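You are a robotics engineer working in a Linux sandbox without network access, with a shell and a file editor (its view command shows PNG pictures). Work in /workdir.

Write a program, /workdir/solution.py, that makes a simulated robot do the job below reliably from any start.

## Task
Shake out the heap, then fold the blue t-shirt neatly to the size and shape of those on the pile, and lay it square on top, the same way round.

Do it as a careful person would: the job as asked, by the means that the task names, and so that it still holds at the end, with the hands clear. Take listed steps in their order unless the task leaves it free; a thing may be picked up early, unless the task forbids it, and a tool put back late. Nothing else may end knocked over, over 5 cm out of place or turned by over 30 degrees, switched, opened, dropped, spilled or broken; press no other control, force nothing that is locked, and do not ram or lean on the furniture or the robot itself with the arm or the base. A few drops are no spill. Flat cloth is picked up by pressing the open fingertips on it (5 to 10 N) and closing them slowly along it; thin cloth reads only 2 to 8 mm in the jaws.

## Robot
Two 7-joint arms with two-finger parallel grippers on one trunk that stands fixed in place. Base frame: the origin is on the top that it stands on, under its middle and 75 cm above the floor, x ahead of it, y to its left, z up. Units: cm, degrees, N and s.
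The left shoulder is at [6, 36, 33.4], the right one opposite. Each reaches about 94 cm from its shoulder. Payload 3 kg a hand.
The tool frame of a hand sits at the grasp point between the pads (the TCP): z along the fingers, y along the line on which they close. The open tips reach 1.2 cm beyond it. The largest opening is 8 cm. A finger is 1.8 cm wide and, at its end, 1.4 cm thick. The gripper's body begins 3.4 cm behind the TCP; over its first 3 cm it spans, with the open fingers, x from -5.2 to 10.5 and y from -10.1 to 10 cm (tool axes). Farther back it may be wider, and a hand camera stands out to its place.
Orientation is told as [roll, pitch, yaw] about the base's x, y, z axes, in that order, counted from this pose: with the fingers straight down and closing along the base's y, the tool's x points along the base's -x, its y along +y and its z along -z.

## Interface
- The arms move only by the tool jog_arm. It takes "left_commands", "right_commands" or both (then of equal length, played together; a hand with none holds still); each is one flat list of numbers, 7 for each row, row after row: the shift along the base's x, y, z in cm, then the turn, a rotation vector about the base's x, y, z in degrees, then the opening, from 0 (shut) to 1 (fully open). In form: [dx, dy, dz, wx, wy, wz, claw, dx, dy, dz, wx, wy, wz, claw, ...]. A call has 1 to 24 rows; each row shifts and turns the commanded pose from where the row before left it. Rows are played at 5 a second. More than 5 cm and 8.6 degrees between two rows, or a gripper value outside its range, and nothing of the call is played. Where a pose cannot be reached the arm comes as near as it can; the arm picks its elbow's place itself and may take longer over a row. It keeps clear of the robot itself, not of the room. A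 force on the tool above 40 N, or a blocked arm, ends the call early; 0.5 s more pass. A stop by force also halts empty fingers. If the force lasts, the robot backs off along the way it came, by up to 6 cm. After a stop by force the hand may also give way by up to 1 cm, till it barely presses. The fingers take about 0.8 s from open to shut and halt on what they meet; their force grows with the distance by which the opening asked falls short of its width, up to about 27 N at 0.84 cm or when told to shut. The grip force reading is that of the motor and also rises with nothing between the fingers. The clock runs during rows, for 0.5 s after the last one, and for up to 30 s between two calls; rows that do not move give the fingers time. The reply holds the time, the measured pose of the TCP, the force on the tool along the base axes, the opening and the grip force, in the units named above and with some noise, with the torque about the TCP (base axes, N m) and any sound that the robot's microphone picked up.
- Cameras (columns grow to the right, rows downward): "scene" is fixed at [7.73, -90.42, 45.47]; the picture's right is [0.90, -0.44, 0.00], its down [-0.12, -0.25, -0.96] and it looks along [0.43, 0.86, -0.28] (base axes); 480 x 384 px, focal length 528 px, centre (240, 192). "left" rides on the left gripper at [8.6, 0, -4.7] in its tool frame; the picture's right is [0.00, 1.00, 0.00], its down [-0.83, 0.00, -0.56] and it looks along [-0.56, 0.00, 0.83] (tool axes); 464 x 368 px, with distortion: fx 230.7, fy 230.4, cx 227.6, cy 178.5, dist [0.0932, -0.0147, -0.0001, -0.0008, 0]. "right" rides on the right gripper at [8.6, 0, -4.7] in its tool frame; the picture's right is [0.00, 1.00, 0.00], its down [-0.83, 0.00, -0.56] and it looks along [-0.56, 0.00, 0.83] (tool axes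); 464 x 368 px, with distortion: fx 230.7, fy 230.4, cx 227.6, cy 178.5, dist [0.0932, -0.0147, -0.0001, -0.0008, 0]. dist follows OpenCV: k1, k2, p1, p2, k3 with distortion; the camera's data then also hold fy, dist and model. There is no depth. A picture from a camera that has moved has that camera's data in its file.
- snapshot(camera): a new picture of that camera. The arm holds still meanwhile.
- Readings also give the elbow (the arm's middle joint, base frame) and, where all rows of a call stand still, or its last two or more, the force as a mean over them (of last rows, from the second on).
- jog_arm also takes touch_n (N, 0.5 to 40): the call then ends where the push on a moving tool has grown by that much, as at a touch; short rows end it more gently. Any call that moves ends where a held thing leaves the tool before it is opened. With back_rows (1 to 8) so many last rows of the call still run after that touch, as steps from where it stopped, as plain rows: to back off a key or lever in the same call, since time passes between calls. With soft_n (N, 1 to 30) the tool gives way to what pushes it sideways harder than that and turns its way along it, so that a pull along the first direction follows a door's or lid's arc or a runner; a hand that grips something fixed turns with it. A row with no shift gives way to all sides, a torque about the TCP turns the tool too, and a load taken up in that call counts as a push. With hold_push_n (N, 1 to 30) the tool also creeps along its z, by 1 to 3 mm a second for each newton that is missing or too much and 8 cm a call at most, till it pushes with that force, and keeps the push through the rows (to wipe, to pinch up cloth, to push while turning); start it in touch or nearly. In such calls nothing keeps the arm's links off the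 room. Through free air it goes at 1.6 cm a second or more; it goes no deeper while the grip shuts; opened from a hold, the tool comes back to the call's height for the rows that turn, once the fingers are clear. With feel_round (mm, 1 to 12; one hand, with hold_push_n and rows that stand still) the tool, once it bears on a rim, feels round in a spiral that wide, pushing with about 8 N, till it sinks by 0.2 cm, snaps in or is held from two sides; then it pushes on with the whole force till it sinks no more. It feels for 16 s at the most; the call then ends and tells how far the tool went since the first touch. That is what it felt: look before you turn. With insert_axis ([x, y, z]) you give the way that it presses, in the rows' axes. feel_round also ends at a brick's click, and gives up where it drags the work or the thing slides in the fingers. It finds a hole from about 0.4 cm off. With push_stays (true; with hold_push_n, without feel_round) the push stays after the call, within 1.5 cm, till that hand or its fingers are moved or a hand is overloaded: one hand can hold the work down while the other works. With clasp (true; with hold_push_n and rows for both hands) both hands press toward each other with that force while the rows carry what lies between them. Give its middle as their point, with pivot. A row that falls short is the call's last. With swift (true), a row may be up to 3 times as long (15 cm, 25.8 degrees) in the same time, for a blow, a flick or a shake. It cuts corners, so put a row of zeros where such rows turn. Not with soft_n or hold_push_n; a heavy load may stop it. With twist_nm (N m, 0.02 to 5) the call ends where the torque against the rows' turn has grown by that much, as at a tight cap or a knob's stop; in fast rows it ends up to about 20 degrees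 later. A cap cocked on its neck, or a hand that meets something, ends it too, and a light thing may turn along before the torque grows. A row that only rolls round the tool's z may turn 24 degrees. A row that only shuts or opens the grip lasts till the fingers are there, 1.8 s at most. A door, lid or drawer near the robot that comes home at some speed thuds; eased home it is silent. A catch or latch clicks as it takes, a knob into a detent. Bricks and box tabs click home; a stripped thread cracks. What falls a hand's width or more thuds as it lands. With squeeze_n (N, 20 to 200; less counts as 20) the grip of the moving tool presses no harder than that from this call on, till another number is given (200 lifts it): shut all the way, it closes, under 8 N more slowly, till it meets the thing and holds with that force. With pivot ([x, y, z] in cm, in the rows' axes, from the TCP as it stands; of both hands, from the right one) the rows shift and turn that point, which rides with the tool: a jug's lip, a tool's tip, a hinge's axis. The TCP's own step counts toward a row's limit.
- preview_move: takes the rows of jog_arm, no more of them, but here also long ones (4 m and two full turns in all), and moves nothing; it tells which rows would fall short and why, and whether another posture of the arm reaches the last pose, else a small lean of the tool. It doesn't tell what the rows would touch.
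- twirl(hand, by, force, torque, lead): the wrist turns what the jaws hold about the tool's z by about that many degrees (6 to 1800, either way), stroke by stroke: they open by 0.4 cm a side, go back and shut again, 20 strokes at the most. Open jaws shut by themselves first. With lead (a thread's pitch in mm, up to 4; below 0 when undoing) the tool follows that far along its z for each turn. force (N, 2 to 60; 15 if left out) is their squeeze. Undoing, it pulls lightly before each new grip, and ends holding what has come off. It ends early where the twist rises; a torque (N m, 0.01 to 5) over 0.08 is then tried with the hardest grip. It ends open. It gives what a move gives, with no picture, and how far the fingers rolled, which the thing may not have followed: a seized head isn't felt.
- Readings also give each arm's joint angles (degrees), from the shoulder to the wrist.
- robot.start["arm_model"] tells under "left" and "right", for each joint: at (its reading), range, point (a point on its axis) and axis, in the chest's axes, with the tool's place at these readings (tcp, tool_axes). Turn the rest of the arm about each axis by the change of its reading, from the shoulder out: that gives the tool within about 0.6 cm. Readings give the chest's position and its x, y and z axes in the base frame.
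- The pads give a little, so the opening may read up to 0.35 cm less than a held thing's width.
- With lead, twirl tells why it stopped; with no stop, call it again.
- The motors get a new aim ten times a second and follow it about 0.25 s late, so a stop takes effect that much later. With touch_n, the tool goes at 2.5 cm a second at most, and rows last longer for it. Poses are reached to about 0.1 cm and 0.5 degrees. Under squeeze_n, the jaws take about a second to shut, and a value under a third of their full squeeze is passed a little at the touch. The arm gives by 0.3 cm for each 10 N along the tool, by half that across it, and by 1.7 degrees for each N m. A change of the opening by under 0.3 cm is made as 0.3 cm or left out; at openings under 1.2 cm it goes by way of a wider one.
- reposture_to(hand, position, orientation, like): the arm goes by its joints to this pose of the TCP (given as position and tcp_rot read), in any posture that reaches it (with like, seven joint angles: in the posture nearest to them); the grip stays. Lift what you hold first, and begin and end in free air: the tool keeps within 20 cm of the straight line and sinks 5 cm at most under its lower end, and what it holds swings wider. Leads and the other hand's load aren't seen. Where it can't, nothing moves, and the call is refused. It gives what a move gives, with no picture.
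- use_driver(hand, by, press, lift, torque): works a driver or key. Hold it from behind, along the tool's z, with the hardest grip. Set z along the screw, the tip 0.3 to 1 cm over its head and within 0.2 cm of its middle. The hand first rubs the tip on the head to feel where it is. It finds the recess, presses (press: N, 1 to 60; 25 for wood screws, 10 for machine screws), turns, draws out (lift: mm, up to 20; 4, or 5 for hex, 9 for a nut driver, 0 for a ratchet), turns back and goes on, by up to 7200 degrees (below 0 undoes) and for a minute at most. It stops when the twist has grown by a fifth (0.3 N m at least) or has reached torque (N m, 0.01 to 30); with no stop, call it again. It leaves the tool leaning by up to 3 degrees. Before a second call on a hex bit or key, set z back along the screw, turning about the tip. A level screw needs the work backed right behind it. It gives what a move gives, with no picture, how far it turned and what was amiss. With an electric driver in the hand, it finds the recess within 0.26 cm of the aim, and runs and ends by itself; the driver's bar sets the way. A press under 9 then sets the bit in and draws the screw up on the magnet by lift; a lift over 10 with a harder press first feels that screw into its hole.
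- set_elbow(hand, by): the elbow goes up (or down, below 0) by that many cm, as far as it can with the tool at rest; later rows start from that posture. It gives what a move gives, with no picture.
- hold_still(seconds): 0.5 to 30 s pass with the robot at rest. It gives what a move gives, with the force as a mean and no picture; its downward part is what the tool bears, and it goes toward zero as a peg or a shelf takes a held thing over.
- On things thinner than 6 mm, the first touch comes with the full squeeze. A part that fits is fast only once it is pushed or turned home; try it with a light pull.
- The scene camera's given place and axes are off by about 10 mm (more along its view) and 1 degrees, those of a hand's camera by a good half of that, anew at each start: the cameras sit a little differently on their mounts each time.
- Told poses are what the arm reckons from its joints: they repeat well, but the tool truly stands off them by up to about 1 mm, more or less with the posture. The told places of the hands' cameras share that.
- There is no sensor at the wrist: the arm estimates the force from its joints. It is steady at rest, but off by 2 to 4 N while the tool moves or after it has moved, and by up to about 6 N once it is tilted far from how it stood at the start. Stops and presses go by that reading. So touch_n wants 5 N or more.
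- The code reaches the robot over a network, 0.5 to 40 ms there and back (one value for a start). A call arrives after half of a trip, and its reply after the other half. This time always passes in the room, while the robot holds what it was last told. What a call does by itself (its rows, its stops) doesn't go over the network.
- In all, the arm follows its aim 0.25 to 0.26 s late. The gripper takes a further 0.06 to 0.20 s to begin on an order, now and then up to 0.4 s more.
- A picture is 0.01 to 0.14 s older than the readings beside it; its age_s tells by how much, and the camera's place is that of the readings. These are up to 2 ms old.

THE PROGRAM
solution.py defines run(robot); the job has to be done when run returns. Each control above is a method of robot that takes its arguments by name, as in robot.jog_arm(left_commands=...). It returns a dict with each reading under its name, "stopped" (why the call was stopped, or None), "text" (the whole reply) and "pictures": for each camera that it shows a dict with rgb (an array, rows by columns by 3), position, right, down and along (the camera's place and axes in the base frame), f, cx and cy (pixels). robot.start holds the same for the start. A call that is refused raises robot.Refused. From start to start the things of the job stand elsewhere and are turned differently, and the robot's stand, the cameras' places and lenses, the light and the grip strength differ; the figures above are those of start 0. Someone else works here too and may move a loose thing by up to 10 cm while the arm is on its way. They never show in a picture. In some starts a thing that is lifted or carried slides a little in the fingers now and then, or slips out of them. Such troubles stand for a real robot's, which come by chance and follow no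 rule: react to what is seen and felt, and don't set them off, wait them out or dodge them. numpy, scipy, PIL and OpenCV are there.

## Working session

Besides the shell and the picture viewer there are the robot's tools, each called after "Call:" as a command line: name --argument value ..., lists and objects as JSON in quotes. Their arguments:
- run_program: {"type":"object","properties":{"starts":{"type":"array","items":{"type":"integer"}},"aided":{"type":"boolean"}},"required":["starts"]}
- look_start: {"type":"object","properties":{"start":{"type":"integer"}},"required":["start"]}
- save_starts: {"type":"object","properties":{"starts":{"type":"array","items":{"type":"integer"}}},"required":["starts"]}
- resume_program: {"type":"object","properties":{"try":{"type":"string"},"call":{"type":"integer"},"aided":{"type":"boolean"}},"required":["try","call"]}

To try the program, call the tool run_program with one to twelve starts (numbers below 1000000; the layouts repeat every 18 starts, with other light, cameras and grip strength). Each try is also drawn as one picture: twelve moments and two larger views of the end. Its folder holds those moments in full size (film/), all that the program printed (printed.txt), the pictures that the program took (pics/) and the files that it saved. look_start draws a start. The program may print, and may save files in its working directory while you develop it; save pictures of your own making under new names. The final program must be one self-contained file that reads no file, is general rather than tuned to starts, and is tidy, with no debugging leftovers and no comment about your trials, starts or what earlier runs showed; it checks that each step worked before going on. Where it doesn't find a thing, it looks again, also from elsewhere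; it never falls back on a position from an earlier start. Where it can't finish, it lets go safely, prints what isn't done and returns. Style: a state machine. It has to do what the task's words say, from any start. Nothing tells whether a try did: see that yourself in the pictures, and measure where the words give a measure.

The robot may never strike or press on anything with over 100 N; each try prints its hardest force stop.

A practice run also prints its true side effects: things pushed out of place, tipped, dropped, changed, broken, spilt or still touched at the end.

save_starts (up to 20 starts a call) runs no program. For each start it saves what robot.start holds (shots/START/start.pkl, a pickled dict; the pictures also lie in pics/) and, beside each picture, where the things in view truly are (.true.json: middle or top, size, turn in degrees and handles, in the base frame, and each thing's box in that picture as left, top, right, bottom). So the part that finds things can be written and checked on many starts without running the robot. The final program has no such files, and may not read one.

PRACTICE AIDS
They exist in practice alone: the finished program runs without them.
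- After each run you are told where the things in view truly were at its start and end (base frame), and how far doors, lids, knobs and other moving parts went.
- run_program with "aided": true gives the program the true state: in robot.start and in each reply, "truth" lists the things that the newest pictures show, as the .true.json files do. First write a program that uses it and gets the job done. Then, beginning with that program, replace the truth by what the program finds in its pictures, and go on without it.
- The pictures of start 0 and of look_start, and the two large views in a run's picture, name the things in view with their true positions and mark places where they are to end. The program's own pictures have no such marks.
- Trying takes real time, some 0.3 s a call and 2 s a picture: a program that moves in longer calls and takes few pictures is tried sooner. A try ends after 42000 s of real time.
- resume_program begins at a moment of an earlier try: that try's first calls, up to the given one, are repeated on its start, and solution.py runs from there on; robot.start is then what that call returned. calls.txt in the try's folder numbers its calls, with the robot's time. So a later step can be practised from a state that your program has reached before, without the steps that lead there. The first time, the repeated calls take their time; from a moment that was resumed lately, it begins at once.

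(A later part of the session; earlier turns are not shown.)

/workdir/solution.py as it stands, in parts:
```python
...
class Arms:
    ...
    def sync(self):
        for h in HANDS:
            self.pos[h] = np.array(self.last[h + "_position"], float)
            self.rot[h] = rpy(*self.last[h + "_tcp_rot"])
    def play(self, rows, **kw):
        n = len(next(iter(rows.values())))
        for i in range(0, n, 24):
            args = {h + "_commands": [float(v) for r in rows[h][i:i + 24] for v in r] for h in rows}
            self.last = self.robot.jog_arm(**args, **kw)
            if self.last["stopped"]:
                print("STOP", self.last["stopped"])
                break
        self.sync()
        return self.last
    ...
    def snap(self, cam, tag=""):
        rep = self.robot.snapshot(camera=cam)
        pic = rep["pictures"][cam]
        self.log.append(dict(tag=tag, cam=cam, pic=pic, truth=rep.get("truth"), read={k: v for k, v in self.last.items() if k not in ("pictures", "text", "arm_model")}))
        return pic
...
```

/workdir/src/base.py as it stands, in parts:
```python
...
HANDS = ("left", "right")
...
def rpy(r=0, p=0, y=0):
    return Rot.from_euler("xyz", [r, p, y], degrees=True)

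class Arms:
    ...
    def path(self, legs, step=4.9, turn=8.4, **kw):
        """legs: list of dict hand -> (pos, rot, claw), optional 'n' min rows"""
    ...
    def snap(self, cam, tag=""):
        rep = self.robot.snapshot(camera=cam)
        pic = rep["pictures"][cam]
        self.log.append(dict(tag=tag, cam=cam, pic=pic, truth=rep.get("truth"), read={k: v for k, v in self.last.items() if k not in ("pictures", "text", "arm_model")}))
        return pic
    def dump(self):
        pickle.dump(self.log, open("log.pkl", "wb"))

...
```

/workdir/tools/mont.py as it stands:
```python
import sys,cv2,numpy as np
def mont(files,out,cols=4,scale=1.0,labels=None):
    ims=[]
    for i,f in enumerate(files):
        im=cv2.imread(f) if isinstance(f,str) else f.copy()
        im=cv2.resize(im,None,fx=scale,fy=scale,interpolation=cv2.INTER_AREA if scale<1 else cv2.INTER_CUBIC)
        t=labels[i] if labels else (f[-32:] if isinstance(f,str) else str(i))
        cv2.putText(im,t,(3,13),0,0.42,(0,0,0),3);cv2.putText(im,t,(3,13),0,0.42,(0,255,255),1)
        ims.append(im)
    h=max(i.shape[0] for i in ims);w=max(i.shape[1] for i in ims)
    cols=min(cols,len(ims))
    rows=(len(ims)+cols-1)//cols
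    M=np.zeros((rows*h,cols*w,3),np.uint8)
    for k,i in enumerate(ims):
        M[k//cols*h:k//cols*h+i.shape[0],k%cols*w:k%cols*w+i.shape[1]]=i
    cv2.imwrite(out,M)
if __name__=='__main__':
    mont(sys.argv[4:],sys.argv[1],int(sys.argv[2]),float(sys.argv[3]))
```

View /workdir/view/a.png

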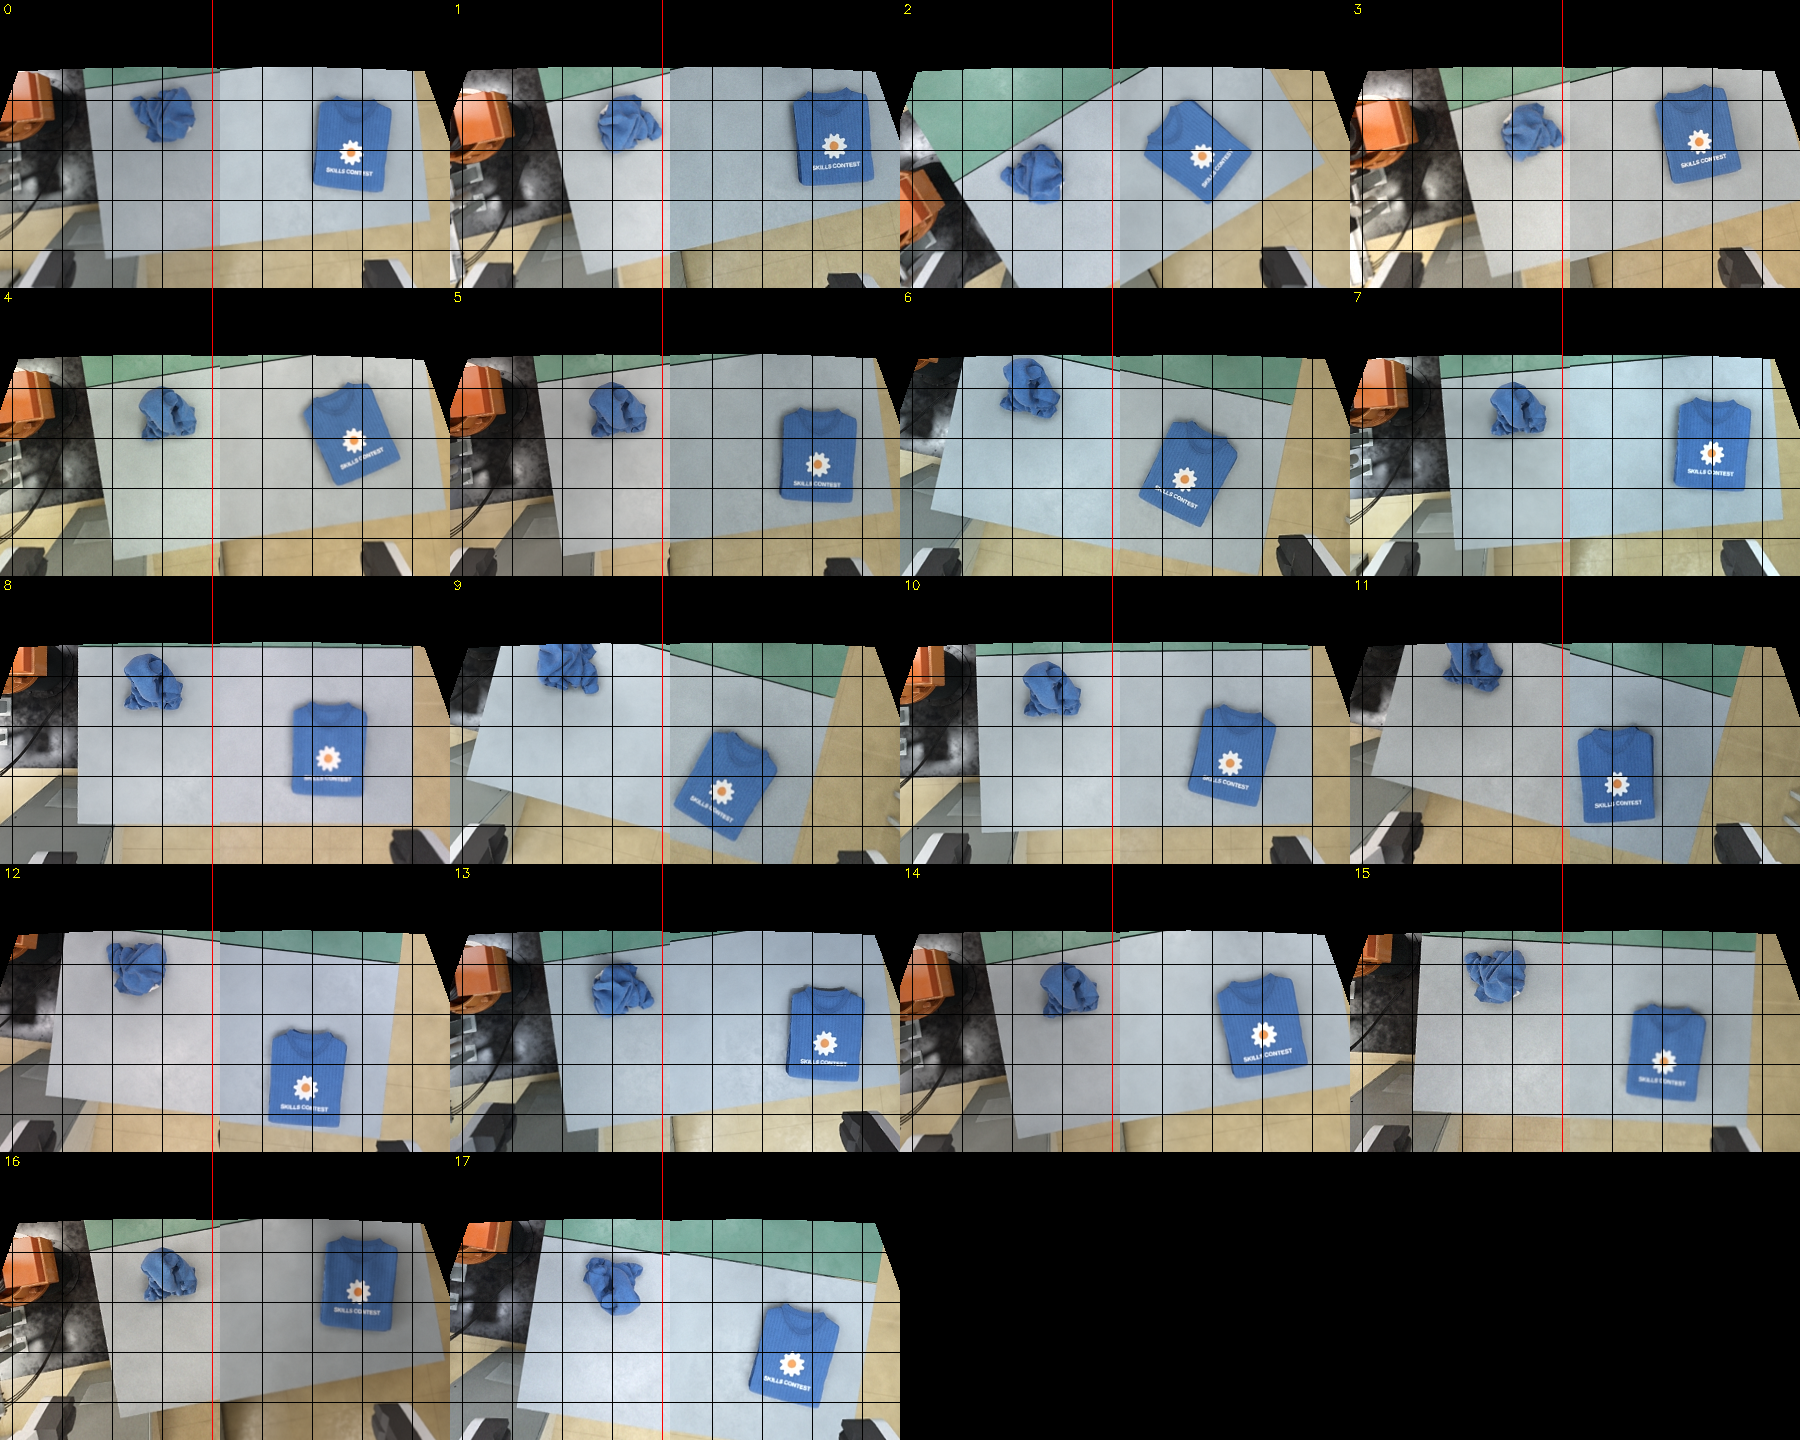

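```bash
cd /workdir && cat > src/e1.py <<'E'
def tr(rep):
    for t in rep.get("truth") or []:
        if t["name"]=="blue t-shirt": return t
def brief(a,tag):
    r=a.last
    print(tag, "t=%.1f real=%.0f"%(r["time_s"],time.time()-T0), *[(h[0],r[h+"_position"],r[h+"_force"],r[h+"_opening"],r[h+"_gripper_force"]) for h in HANDS], r["stopped"])
T0=time.time()
def run(robot):
    a = Arms(robot)
    t=tr(robot.start); c=t["centre"]
    a.path([{"left":([45,40,50],rpy(0,0,0),1),"right":([c[0],c[1],25],rpy(0,0,0),1)}]); brief(a,"over")
    a.path([{"right":([c[0],c[1],t["top_z"]-6],None,1),"step":3}]); brief(a,"down")
    a.path([{"right":(None,None,0),"n":5}]); brief(a,"shut")
    a.snap("right"); a.snap("scene")
    a.path([{"right":([50,-15,40],None,0)}]); brief(a,"up")
    a.snap("scene")
    a.path([{"right":([50,-15,78],rpy(0,-45,0),0),"left":([50,45,40],rpy(0,-56,-90),1)}]); brief(a,"up")
    a.snap("left"); a.snap("right"); a.snap("scene")
    print(tr(a.log[-1]))
    a.dump()
E
cat src/base.py src/e1.py > solution.py
```

```text
(no output)
```

Call:
run_program --starts '[0,4]' --aided true

```text
start 0: the program ran to its end; ended at 15 s after 11 calls; force stops 0; side effects: shirt is still touched; picture: runs/006_start0/film.png
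truly, at the start (base frame, cm): blue t-shirt middle [44.9, -18.4, 3.4], its own corners (two of the hem, then the upper outer ends) [[35.6, -20.3, -0.5], [45.7, -16.4, -0.8], [38.4, -31.9, 0.2], [37.3, -13.3, -0.9]], the middle of its top edge [56.2, -20.3, -0.5], 12% lying open
truly, at the end (base frame, cm): blue t-shirt middle [52.1, -13.8, 59.0], its own corners (two of the hem, then the upper outer ends) [[44.0, -17.9, 51.7], [60.0, -21.3, 56.2], [55.0, -8.9, 37.3], [46.8, -7.2, 38.9]], the middle of its top edge [52.6, -16.1, 43.8], 9% lying open; folded blue t-shirt middle [56.5, 55.8, 2.0], turned 84.0 degrees; folded blue t-shirt middle [56.3, 56.4, -0.1], turned 82.0 degrees
over t=3.1 real=2 ('l', [45.02, 39.95, 50.05], [-2.7, 0.1, -0.3], 8.0, 0.1) ('r', [45.0, -18.38, 25.02], [-0.6, -0.6, 0.7], 8.0, 0.1) None
down t=4.9 real=10 ('l', [45.01, 39.96, 50.05], [-2.7, -0.4, -0.4], 8.0, 0.0) ('r', [44.82, -18.42, 7.48], [-0.5, -1.0, 0.5], 8.0, 0.0) None
shut t=9.7 real=74 ('l', [45.01, 39.96, 50.05], [-2.4, -0.3, -0.5], 8.0, 0.0) ('r', [44.84, -18.33, 7.55], [-0.6, -1.3, 0.3], 0.85, 25.3) None
up t=11.8 real=108 ('l', [45.01, 39.96, 50.04], [-2.3, -0.1, -0.1], 8.0, 0.1) ('r', [50.0, -15.02, 39.99], [0.7, 1.3, -1.2], 0.82, 25.6) None
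up t=14.9 real=150 ('l', [49.98, 45.02, 39.99], [-2.9, 0.4, 1.1], 8.0, 0.1) ('r', [50.12, -15.03, 77.95], [1.5, -2.1, -2.7], 0.82, 24.9) None
{'name': 'blue t-shirt', 'centre': [52.1, -13.8, 59.0], 'corners': [[43.2, -19.0, 58.6], [58.1, -24.2, 60.6], [64.5, -11.6, 63.1], [44.9, -6.3, 39.8]], 'top_z': 81.1, 'own_corners': [[43.9, -17.9, 51.7], [60.0, -21.3, 56.2], [55.0, -8.9, 37.3], [46.9, -7.2, 38.9]], 'lies_open': 0.09, 'neck': [52.6, -16.0, 43.8]}

start 4: the program ran to its end; ended at 17 s after 11 calls; force stops 0; side effects: shirt is still touched; picture: runs/006_start4/film.png
truly, at the start (base frame, cm): blue t-shirt middle [50.7, -16.8, 5.1], its own corners (two of the hem, then the upper outer ends) [[59.6, -19.4, -0.1], [56.8, -18.0, -0.1], [58.7, -10.6, 2.3], [57.8, -11.5, -0.1]], the middle of its top edge [47.7, -16.3, 8.5], 10% lying open
truly, at the end (base frame, cm): blue t-shirt middle [52.8, -14.8, 52.6], its own corners (two of the hem, then the upper outer ends) [[61.9, -16.2, 24.7], [51.2, -11.4, 16.6], [53.6, -9.0, 48.5], [54.1, -6.6, 60.5]], the middle of its top edge [49.5, -13.8, 74.1], 7% lying open
over t=2.5 real=2 ('l', [44.96, 40.0, 50.0], [-0.2, 1.0, -1.0], 7.99, 0.0) ('r', [50.67, -16.81, 24.94], [-0.2, -0.4, -1.1], 7.99, 0.0) None
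down t=4.0 real=9 ('l', [44.94, 40.02, 50.0], [-0.2, 0.6, 0.0], 7.99, 0.0) ('r', [50.71, -16.79, 10.35], [-0.3, -0.2, -0.8], 7.99, 0.0) None
shut t=11.9 real=98 ('l', [44.94, 40.02, 50.0], [-0.2, 0.7, 0.0], 7.99, 0.2) ('r', [50.68, -16.82, 10.41], [-0.2, 0.5, -1.0], 0.75, 8.0) None
up t=13.8 real=121 ('l', [44.94, 40.01, 50.0], [0.7, 1.1, -0.6], 7.99, 0.1) ('r', [49.99, -15.0, 40.06], [0.0, 0.4, -2.5], 0.75, 7.8) None
up t=16.9 real=151 ('l', [50.06, 44.96, 39.99], [-0.9, -2.1, -0.7], 7.99, 0.0) ('r', [50.02, -15.04, 78.05], [-0.8, 2.6, -2.0], 0.75, 7.1) None
{'name': 'blue t-shirt', 'centre': [52.8, -14.8, 52.6], 'corners': [[43.0, -13.8, 73.3], [52.6, -26.1, 23.5], [62.0, -18.4, 42.3], [59.5, -5.2, 60.2]], 'top_z': 80.3, 'own_corners': [[61.9, -16.2, 24.7], [51.2, -11.4, 16.6], [53.6, -9.0, 48.5], [54.1, -6.6, 60.5]], 'lies_open': 0.07, 'neck': [49.5, -13.8, 74.1]}
```

```bash
cd /workdir; python3 tools/mont.py view/a.png 4 0.9 $(ls runs/006_start*/pics/*.png | grep -v 000_)
```

```text
(no output)
```

View /workdir/view/a.png

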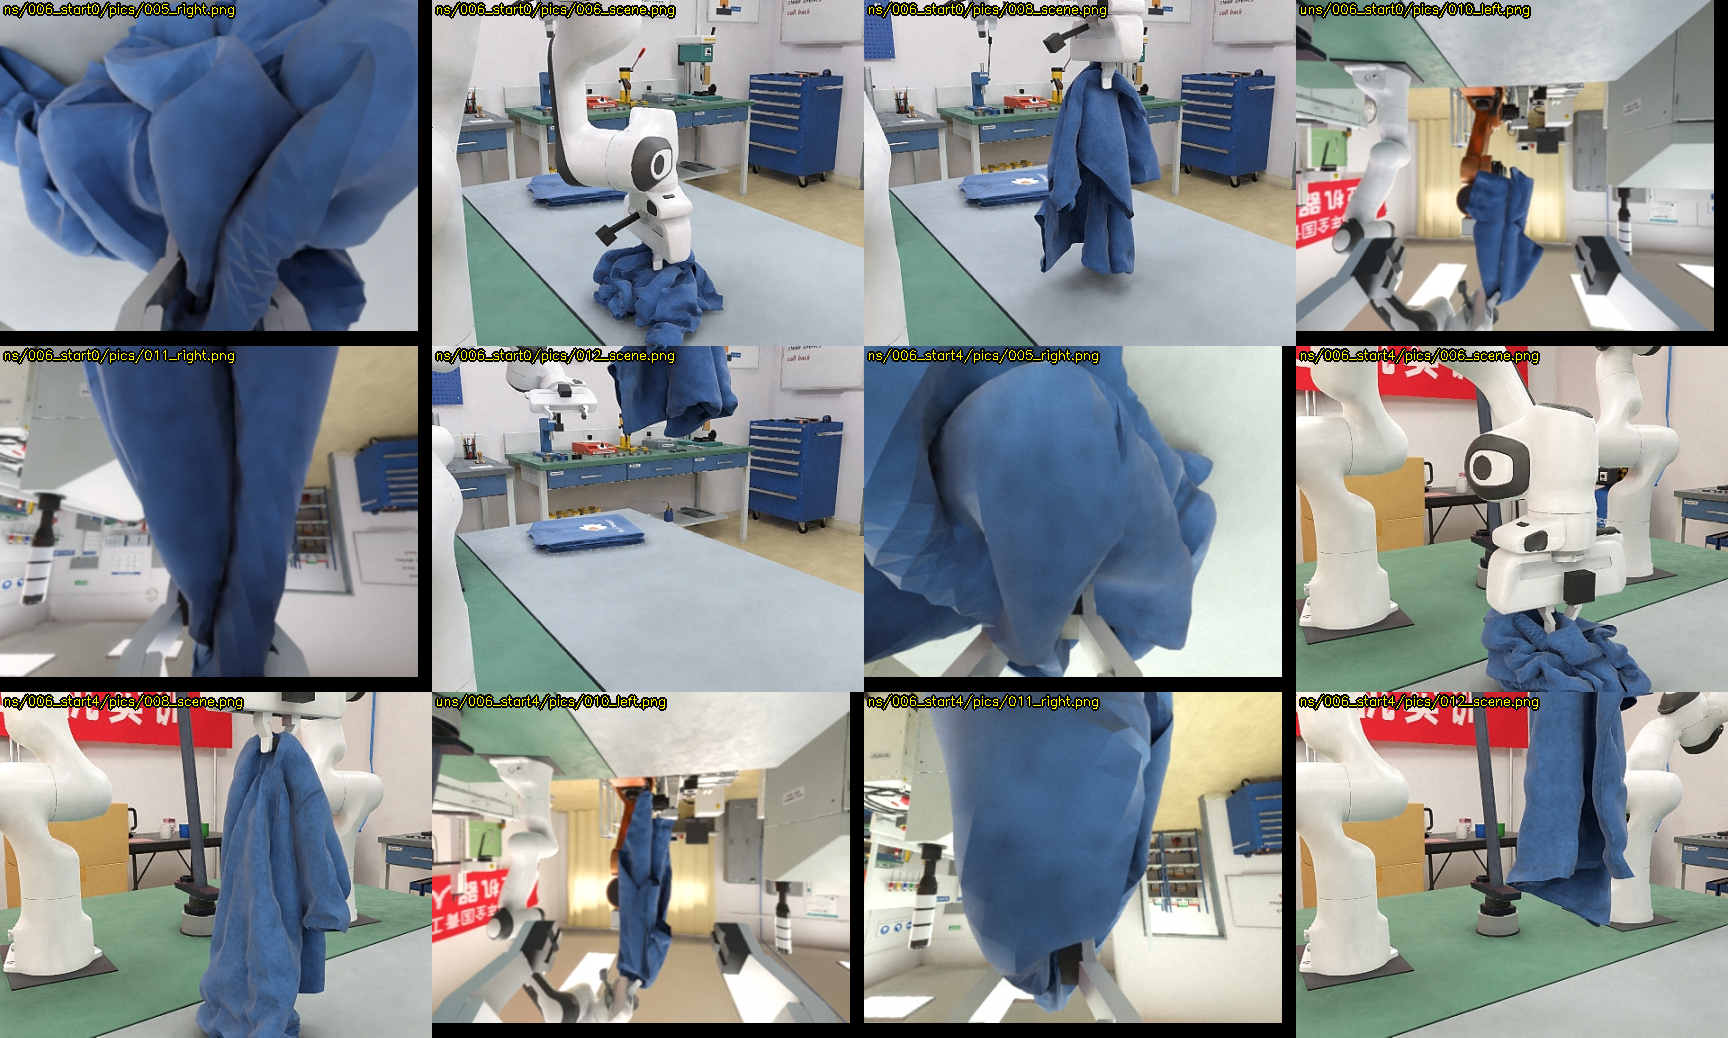

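```bash
cd /workdir && cat > src/base.py <<'E'
import math, time, pickle
import numpy as np
import cv2
from scipy.spatial.transform import Rotation as Rot
from scipy import ndimage, optimize

T0 = time.time()
HANDS = ("left", "right")
OTHER = {"left": "right", "right": "left"}
SIDE = {"left": 1.0, "right": -1.0}
SHOULDER = {"left": np.array([6.0, 36.0, 33.4]), "right": np.array([6.0, -36.0, 33.4])}
TIP = 1.2

def unit(v):
    v = np.asarray(v, float)
    return v / max(np.linalg.norm(v), 1e-9)
def heading(v): return math.degrees(math.atan2(v[1], v[0]))
def direction(deg): return np.array([math.cos(math.radians(deg)), math.sin(math.radians(deg))])
def wrap(a, period=360.0): return (a + period / 2) % period - period / 2
def perp(v): return np.array([-v[1], v[0]])

# pose: x, y, z, yaw, lean_x, lean_y, opening(cm); fingers lean toward (lean_x, lean_y) by its length in degrees
def rot_of(p):
    return Rot.from_rotvec([p[5], -p[4], 0.0], degrees=True) * Rot.from_euler("z", p[3], degrees=True)
def azimuth(hand, xy): return heading(np.asarray(xy)[:2] - SHOULDER[hand][:2])
def radius(hand, xy): return float(np.linalg.norm(np.asarray(xy)[:2] - SHOULDER[hand][:2]))
def wrist_span(r, z, lean):
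    s, c = math.sin(math.radians(lean)), math.cos(math.radians(lean))
    return math.hypot(r - 8.8 * c - 20.7 * s, z - 8.8 * s + 20.7 * c - 33.4)
def lean_needed(hand, xy, z, span=68.0):
    r = radius(hand, xy)
    best = min(range(0, 111, 2), key=lambda l: (max(wrist_span(r, z, l), span), l))
    return float(best)
def pose(hand, xy, z, yaw=None, opening=0.0, lean=None):
    az = azimuth(hand, xy)
    if lean is None: lean = lean_needed(hand, xy, z)
    lv = lean * direction(az) if np.isscalar(lean) else lean
    return np.array([xy[0], xy[1], z, az if yaw is None else yaw, lv[0], lv[1], opening], float)
def jaw_yaw(hand, xy, closing, bias=0.0):
    mid = azimuth(hand, xy) - SIDE[hand] * bias
    return mid + wrap(heading(closing) - 90 - mid, 180)

def tr(rep):
    for t in rep.get("truth") or []:
        if t["name"] == "blue t-shirt": return t

class Arms:
    def __init__(self, robot):
        self.robot = robot
        self.last = robot.start
        self.log = []
        self.at = {}
        for h in HANDS:
            q = self.last[h + "_joint angles"]
            o = self.last[h + "_opening"]
            self.at[h] = np.array([0, 0, 0, azimuth(h, self.last[h + "_position"]) + SIDE[h] * q[6], 0, 0, o if o > 2.5 else 0.0])
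        self.sync()
    def sync(self):
        for h in HANDS:
            r = Rot.from_euler("xyz", self.last[h + "_tcp_rot"], degrees=True)
            f = r.apply([0, 0, -1.0])
            lean = unit(f[:2]) * math.degrees(math.acos(np.clip(-f[2], -1, 1)))
            yaw = (Rot.from_rotvec([lean[1], -lean[0], 0], degrees=True).inv() * r).as_rotvec(degrees=True)[2]
            p = self.at[h]
            p[:3] = self.last[h + "_position"]; p[3] += wrap(yaw - p[3]); p[4:6] = lean
    def play(self, tracks, tag="", **kw):
        """tracks: hand -> list of poses, one per row"""
        n = len(next(iter(tracks.values())))
        for i in range(0, n, 24):
            args = {}; big = False
            for h, track in tracks.items():
                prev = self.at[h]; rows = []
                for p in track[i:i + 24]:
                    dp = p[:3] - prev[:3]; dr = (rot_of(p) * rot_of(prev).inv()).as_rotvec(degrees=True)
                    dp = dp * min(1, 14.9 / max(np.linalg.norm(dp), 1e-9)); dr = dr * min(1, 25.7 / max(np.linalg.norm(dr), 1e-9))
                    big |= np.linalg.norm(dp) > 4.99 or np.linalg.norm(dr) > 8.59
                    rows += [*dp, *dr, np.clip(p[6] / 8, 0, 1)]; prev = p
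                args[h + "_commands"] = [round(float(v), 4) for v in rows]
                self.at[h] = prev.copy()
            if big: args["swift"] = True
            t = self.last["time_s"]; t1 = time.time()
            self.last = r = self.robot.jog_arm(**args, **kw)
            want = {h: self.at[h].copy() for h in tracks}
            self.sync()
            self.note("%s n=%d%s dt=%.1f t=%.1f real=%.0f " % (tag, min(24, n - i), "S" * big, r["time_s"] - t, r["time_s"], time.time() - t1) + " ".join(
                "%s%s err=%.1f/%.0f F=%s o=%.2f/%.0f q=%s" % (h[0], np.round(self.at[h][:6]).astype(int).tolist(), np.linalg.norm(want[h][:3] - self.at[h][:3]), np.abs(want[h][3:6] - self.at[h][3:6]).max(), np.round(r[h + "_force"]).astype(int).tolist(), r[h + "_opening"], r[h + "_gripper_force"], np.round(r[h + "_joint angles"]).astype(int).tolist()) for h in tracks).replace(", ", ",") + (" STOP " + str(r["stopped"]) if r["stopped"] else ""))
            self.log.append(dict(tag=tag, truth=r.get("truth"), read={k: v for k, v in r.items() if k not in ("pictures", "arm_model")}))
            if r["stopped"]: break
        return self.last
    def note(self, *s):
        with open("notes.txt", "a") as f: print(*s, file=f)
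    def move(self, *legs, step=10.0, turn=20.0, tag="", **kw):
        hands = [h for h in HANDS if any(h in l for l in legs)]
        cur = {h: self.at[h].copy() for h in hands}
        tracks = {h: [] for h in hands}
        for leg in legs:
            n = leg.get("rows", 1)
            for h in hands:
                d = leg.get(h, cur[h]) - cur[h]
                n = max(n, math.ceil(np.linalg.norm(d[:3]) / leg.get("step", step)), math.ceil(np.linalg.norm(d[3:6]) / turn))
            for h in hands:
                goal = leg.get(h, cur[h])
                tracks[h] += [cur[h] + (goal - cur[h]) * (k + 1) / n for k in range(n)]
                cur[h] = goal
        return self.play(tracks, tag=tag, **kw)
    def shifted(self, hand, d=(0, 0, 0), opening=None):
        p = self.at[hand].copy(); p[:3] += d
        if opening is not None: p[6] = opening
        return p
    def snap(self, cam, tag=""):
        rep = self.robot.snapshot(camera=cam)
        pic = rep["pictures"][cam]
        self.log.append(dict(tag=tag, cam=cam, pic=pic, truth=rep.get("truth"), read={k: v for k, v in self.last.items() if k not in ("pictures", "text", "arm_model")}))
        self.truth = tr(rep)
        self.note("SNAP", cam, tag, len(self.log) - 1, self.truth and [self.truth[k] for k in ("own_corners", "neck", "lies_open")])
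        return pic
    def dump(self):
        pickle.dump(self.log, open("log.pkl", "wb"))

def project(pic, pts):
    d = np.asarray(pts, float) - np.asarray(pic["position"])
    z = d @ np.asarray(pic["along"])
    zs = np.maximum(z, 1e-3)
    x = d @ np.asarray(pic["right"]) / zs; y = d @ np.asarray(pic["down"]) / zs
    r2 = x * x + y * y
    if pic.get("dist") is not None:
        k1, k2, p1, p2, k3 = pic["dist"]
        rr = np.minimum(r2, 3.0)
        s = 1 + k1 * rr + k2 * rr ** 2 + k3 * rr ** 3
        x, y = x * s + 2 * p1 * x * y + p2 * (rr + 2 * x * x), y * s + p1 * (rr + 2 * y * y) + 2 * p2 * x * y
    ok = (z > 1) & (r2 < 3)
    return np.stack([pic["f"] * x + pic["cx"], pic.get("fy", pic["f"]) * y + pic["cy"]], -1), ok

X0, X1, Y0, Y1 = 0, 115, -85, 95
def grid(res):
    return np.stack(np.meshgrid(np.arange(X0, X1, res), np.arange(Y0, Y1, res), indexing="ij"), -1)
def ortho(pic, z=0.0, res=0.25):
    G = grid(res)
    uv, ok = project(pic, np.concatenate([G, np.full_like(G[..., :1], z)], -1))
    h, w = pic["rgb"].shape[:2]
    ok &= (uv[..., 0] >= 0) & (uv[..., 0] <= w - 1) & (uv[..., 1] >= 0) & (uv[..., 1] <= h - 1)
    im = cv2.remap(pic["rgb"], uv[..., 0].astype(np.float32), uv[..., 1].astype(np.float32), cv2.INTER_CUBIC)
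    im[~ok] = 0
    return im, ok, uv
def blueness(rgb):
    f = rgb.astype(np.float32) + 4
    return np.log(f[..., 2] / f[..., 0])
E
cat > tools/t2.py <<'E'
import sys,glob; sys.path[:0]=['src','tools']
from base import *
from mont import mont
ims=[];lab=[]
for i in range(18):
    d=sorted(glob.glob(f'runs/00[45]_start{i}'))[-1]
    L=pickle.load(open(d+'/log.pkl','rb'))
    s=''
    for l in L:
        im,ok,_=ortho(l['pic'],-.5,.5); G=grid(.5)
        b=blueness(im); f=im.astype(np.float32)+4; bg=np.log(f[...,2]/f[...,1])
        t=(np.abs(G-[70,0]).max(-1)<8)
        m=ndimage.binary_erosion((b>0.55)&ok,iterations=3)
        s+=' table %s %.2f %.2f shirt %s %s |'%(np.median(im[t],0),np.median(b[t]),np.median(bg[t]),np.percentile(b[m],[1,50]).round(2),np.percentile(bg[m],[1,50]).round(2))
    print(i,s)
E
python3 tools/t2.py
```

```text
0  table [188. 199. 205.] 0.09 0.03 shirt [0.74 0.83] [0.38 0.41] | table [164. 171. 176.] 0.07 0.03 shirt [0.59 0.79] [0.33 0.4 ] |
1  table [158. 173. 181.] 0.13 0.04 shirt [0.7  0.86] [0.36 0.41] | table [207. 212. 214.] 0.03 0.01 shirt [0.58 0.73] [0.3  0.36] |
2  table [175. 186. 192.] 0.09 0.03 shirt [0.71 0.81] [0.37 0.39] | table [194. 204. 212.] 0.09 0.04 shirt [0.61 0.75] [0.33 0.37] |
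3  table [185. 185. 182.] -0.01 -0.02 shirt [0.63 0.72] [0.33 0.36] | table [213. 213. 208.] -0.02 -0.02 shirt [0.56 0.66] [0.28 0.33] |
4  table [185. 188. 183.] -0.02 -0.03 shirt [0.62 0.71] [0.32 0.34] | table [199. 209. 200.] 0.00 -0.04 shirt [0.6  0.69] [0.26 0.31] |
5  table [150. 161. 163.] 0.08 0.02 shirt [0.68 0.82] [0.35 0.39] | table [191. 192. 190.] -0.01 -0.01 shirt [0.58 0.72] [0.32 0.37] |
6  table [174. 185. 186.] 0.07 0.01 shirt [0.75 0.81] [0.34 0.37] | table [184. 205. 213.] 0.14 0.04 shirt [0.68 0.81] [0.34 0.38] |
7  table [181. 207. 217.] 0.18 0.05 shirt [0.76 0.94] [0.38 0.43] | table [180. 196. 200.] 0.10 0.02 shirt [0.6  0.81] [0.31 0.38] |
8  table [196. 198. 207.] 0.05 0.04 shirt [0.72 0.78] [0.37 0.41] | table [193. 199. 204.] 0.05 0.02 shirt [0.6  0.72] [0.31 0.36] |
9  table [168. 181. 185.] 0.09 0.03 shirt [0.76 0.82] [0.36 0.39] | table [192. 204. 212.] 0.10 0.03 shirt [0.65 0.76] [0.34 0.37] |
10  table [173. 184. 190.] 0.09 0.03 shirt [0.74 0.82] [0.37 0.4 ] | table [195. 205. 210.] 0.07 0.02 shirt [0.61 0.75] [0.3  0.36] |
11  table [157. 172. 182.] 0.14 0.06 shirt [0.85 0.91] [0.41 0.44] | table [166. 171. 172.] 0.03 0.01 shirt [0.67 0.75] [0.35 0.38] |
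12  table [175. 183. 197.] 0.12 0.07 shirt [0.78 0.84] [0.41 0.43] | table [202. 202. 206.] 0.02 0.02 shirt [0.58 0.66] [0.32 0.35] |
13  table [176. 191. 204.] 0.15 0.07 shirt [0.7  0.89] [0.38 0.44] | table [176. 189. 200.] 0.13 0.05 shirt [0.65 0.85] [0.33 0.42] |
14  table [182. 192. 198.] 0.08 0.03 shirt [0.67 0.83] [0.37 0.41] | table [168. 171. 175.] 0.04 0.02 shirt [0.6  0.74] [0.33 0.38] |
15  table [179. 190. 195.] 0.08 0.03 shirt [0.75 0.81] [0.37 0.39] | table [189. 195. 197.] 0.04 0.01 shirt [0.59 0.67] [0.29 0.33] |
16  table [162. 164. 164.] 0.01 0.00 shirt [0.65 0.78] [0.35 0.39] | table [188. 187. 183.] -0.03 -0.03 shirt [0.56 0.64] [0.27 0.31] |
17  table [197. 212. 223.] 0.12 0.05 shirt [0.71 0.84] [0.38 0.41] | table [212. 223. 234.] 0.09 0.05 shirt [0.6  0.78] [0.32 0.4 ] |
```

```bash
cd /workdir && cat > src/e2.py <<'E'
RES=0.4
G=grid(RES)
def blue(im):
    f=im.astype(np.float32)+4
    return (np.log(f[...,2]/f[...,0])>0.40)&(np.log(f[...,2]/f[...,1])>0.18)
def comps(m,amin=30):
    lab,n=ndimage.label(ndimage.binary_opening(m))
    cs=[lab==i+1 for i in range(n) if (lab==i+1).sum()*RES*RES>amin]
    return sorted(cs,key=lambda c:-c.sum())
def look_pose(h,x,y,z=60,opening=8.0):
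    return np.array([x,y,z,0,-20,0,opening],float)
def pinch(a,zt,grips,opening=8.0,tag="pinch",mode=0):
    over={h:pose(h,xy,zt+9,jaw_yaw(h,xy,c),opening,lean=min(16,lean_needed(h,xy,zt+1.2,70))) for h,(xy,c) in grips.items()}
    down={h:p.copy() for h,p in over.items()}
    for p in down.values(): p[2]=zt+TIP+0.6
    a.move(over,dict(down,step=4),tag=tag+" down")
    tracks={}
    for h in grips:
        p=a.at[h].copy(); tracks[h]=[p.copy() for k in range(2)]
        n=5
        for k in range(n):
            p=p.copy(); p[6]=opening*(1-(k+1)/n); p[0]+=0.02*(-1)**k; tracks[h].append(p)
        tracks[h].append(p.copy())
    a.play(tracks,tag=tag+" shut",hold_push_n=7)
def tip(a,h,zt,pile,d):
    im,ok,_=ortho(a.snap(h,"tip"),zt+0.5,RES)
    m=comps(blue(im)&~pile&(G[...,0]<95)&(G[...,1]>-65)&(G[...,1]<60))[0]
    P=G[m]; s=P@d
    end=P[s>s.max()-1].mean(0)
    near=P[np.linalg.norm(P-end,axis=1)<8].mean(0)
    inw=unit(near-end)
    a.note("tip",end,inw)
    return end+inw*2.5,perp(inw)
def run(robot):
    a = Arms(robot)
    try: go(a,robot)
    finally: a.dump()
def go(a,robot):
    a.move({"left":look_pose("left",45,30),"right":look_pose("right",45,-25)},tag="look")
    il,ok,_=ortho(a.snap("left"),3,RES); ir,ok,_=ortho(a.snap("right"),7,RES)
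    pile=ndimage.binary_dilation(comps(blue(il)&(G[...,1]>0))[0],iterations=8)
    heap=G[comps(blue(ir)&(G[...,1]<5))[0]].mean(0)
    a.move({"left":pose("left",(40,10),3,opening=8),"right":pose("right",heap,22,opening=8)},tag="over")
    a.move({"left":a.shifted("left",(0,0,-4))},step=0.5,touch_n=6,tag="touch")
    zt=a.at["left"][2]-TIP; a.note("zt",zt)
    a.move({"left":a.shifted("left",(0,0,15)),"right":pose("right",heap,6,opening=8)},tag="in")
    a.move({"left":look_pose("left",42,45,50),"right":a.shifted("right",opening=0)},tag="shut")
    a.move({"right":pose("right",heap,40)},{"right":pose("right",(48,0),88,yaw=45)},tag="lift")
    a.snap("scene"); a.snap("left","hang")
    a.move({"right":pose("right",(45,-42),22),"left":look_pose("left",48,12,50)},step=8,tag="lay")
    pinch(a,zt,{"left":tip(a,"left",zt,pile,np.array([0,1.]))})
    a.snap("left","held")
    a.move({"left":pose("left",(48,12),45),"right":pose("right",(45,-42),45)},tag="up")
    a.move({"right":a.shifted("right",(0,-1,0),8),"rows":2},{"left":pose("left",(45,5),90,yaw=-40),"right":look_pose("right",42,-50,50)},{"left":pose("left",(45,-10),92,yaw=-50)},tag="swap")
    a.snap("scene"); a.snap("right","hang")
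    a.move({"left":pose("left",(42,30),45),"right":look_pose("right",48,-22,50)},step=8,tag="lay")
    pinch(a,zt,{"right":tip(a,"right",zt,pile,np.array([0,-1.]))})
    a.snap("right","held")
    a.move({"left":pose("left",(50,32),70,yaw=0),"right":pose("right",(50,-38),70,yaw=0)},tag="up")
    for k in range(8):
        a.move({"left":a.shifted("left",(0,2,0)),"right":a.shifted("right",(0,-2,0))},tag="stretch")
        if a.last["right_force"][1]-a.last["left_force"][1]>12: break
    a.snap("scene","stretched")
    yl,yr=a.at["left"][1]-1,a.at["right"][1]+1
    both=lambda x,z,**k:dict({"left":pose("left",(x,yl),z,yaw=0),"right":pose("right",(x,yr),z,yaw=0)},**k)
    a.move(both(80,60),both(36,8,step=8),both(33,3),tag="fling")
    a.move({h:a.shifted(h,(0,0,1),8) for h in HANDS}|{"rows":3},{"left":look_pose("left",45,15),"right":look_pose("right",45,-25)},tag="look")
    a.snap("left","end"); a.snap("right","end")
E
cat src/base.py src/e2.py > solution.py; python3 -c "import solution"
```

```text
(no output)
```

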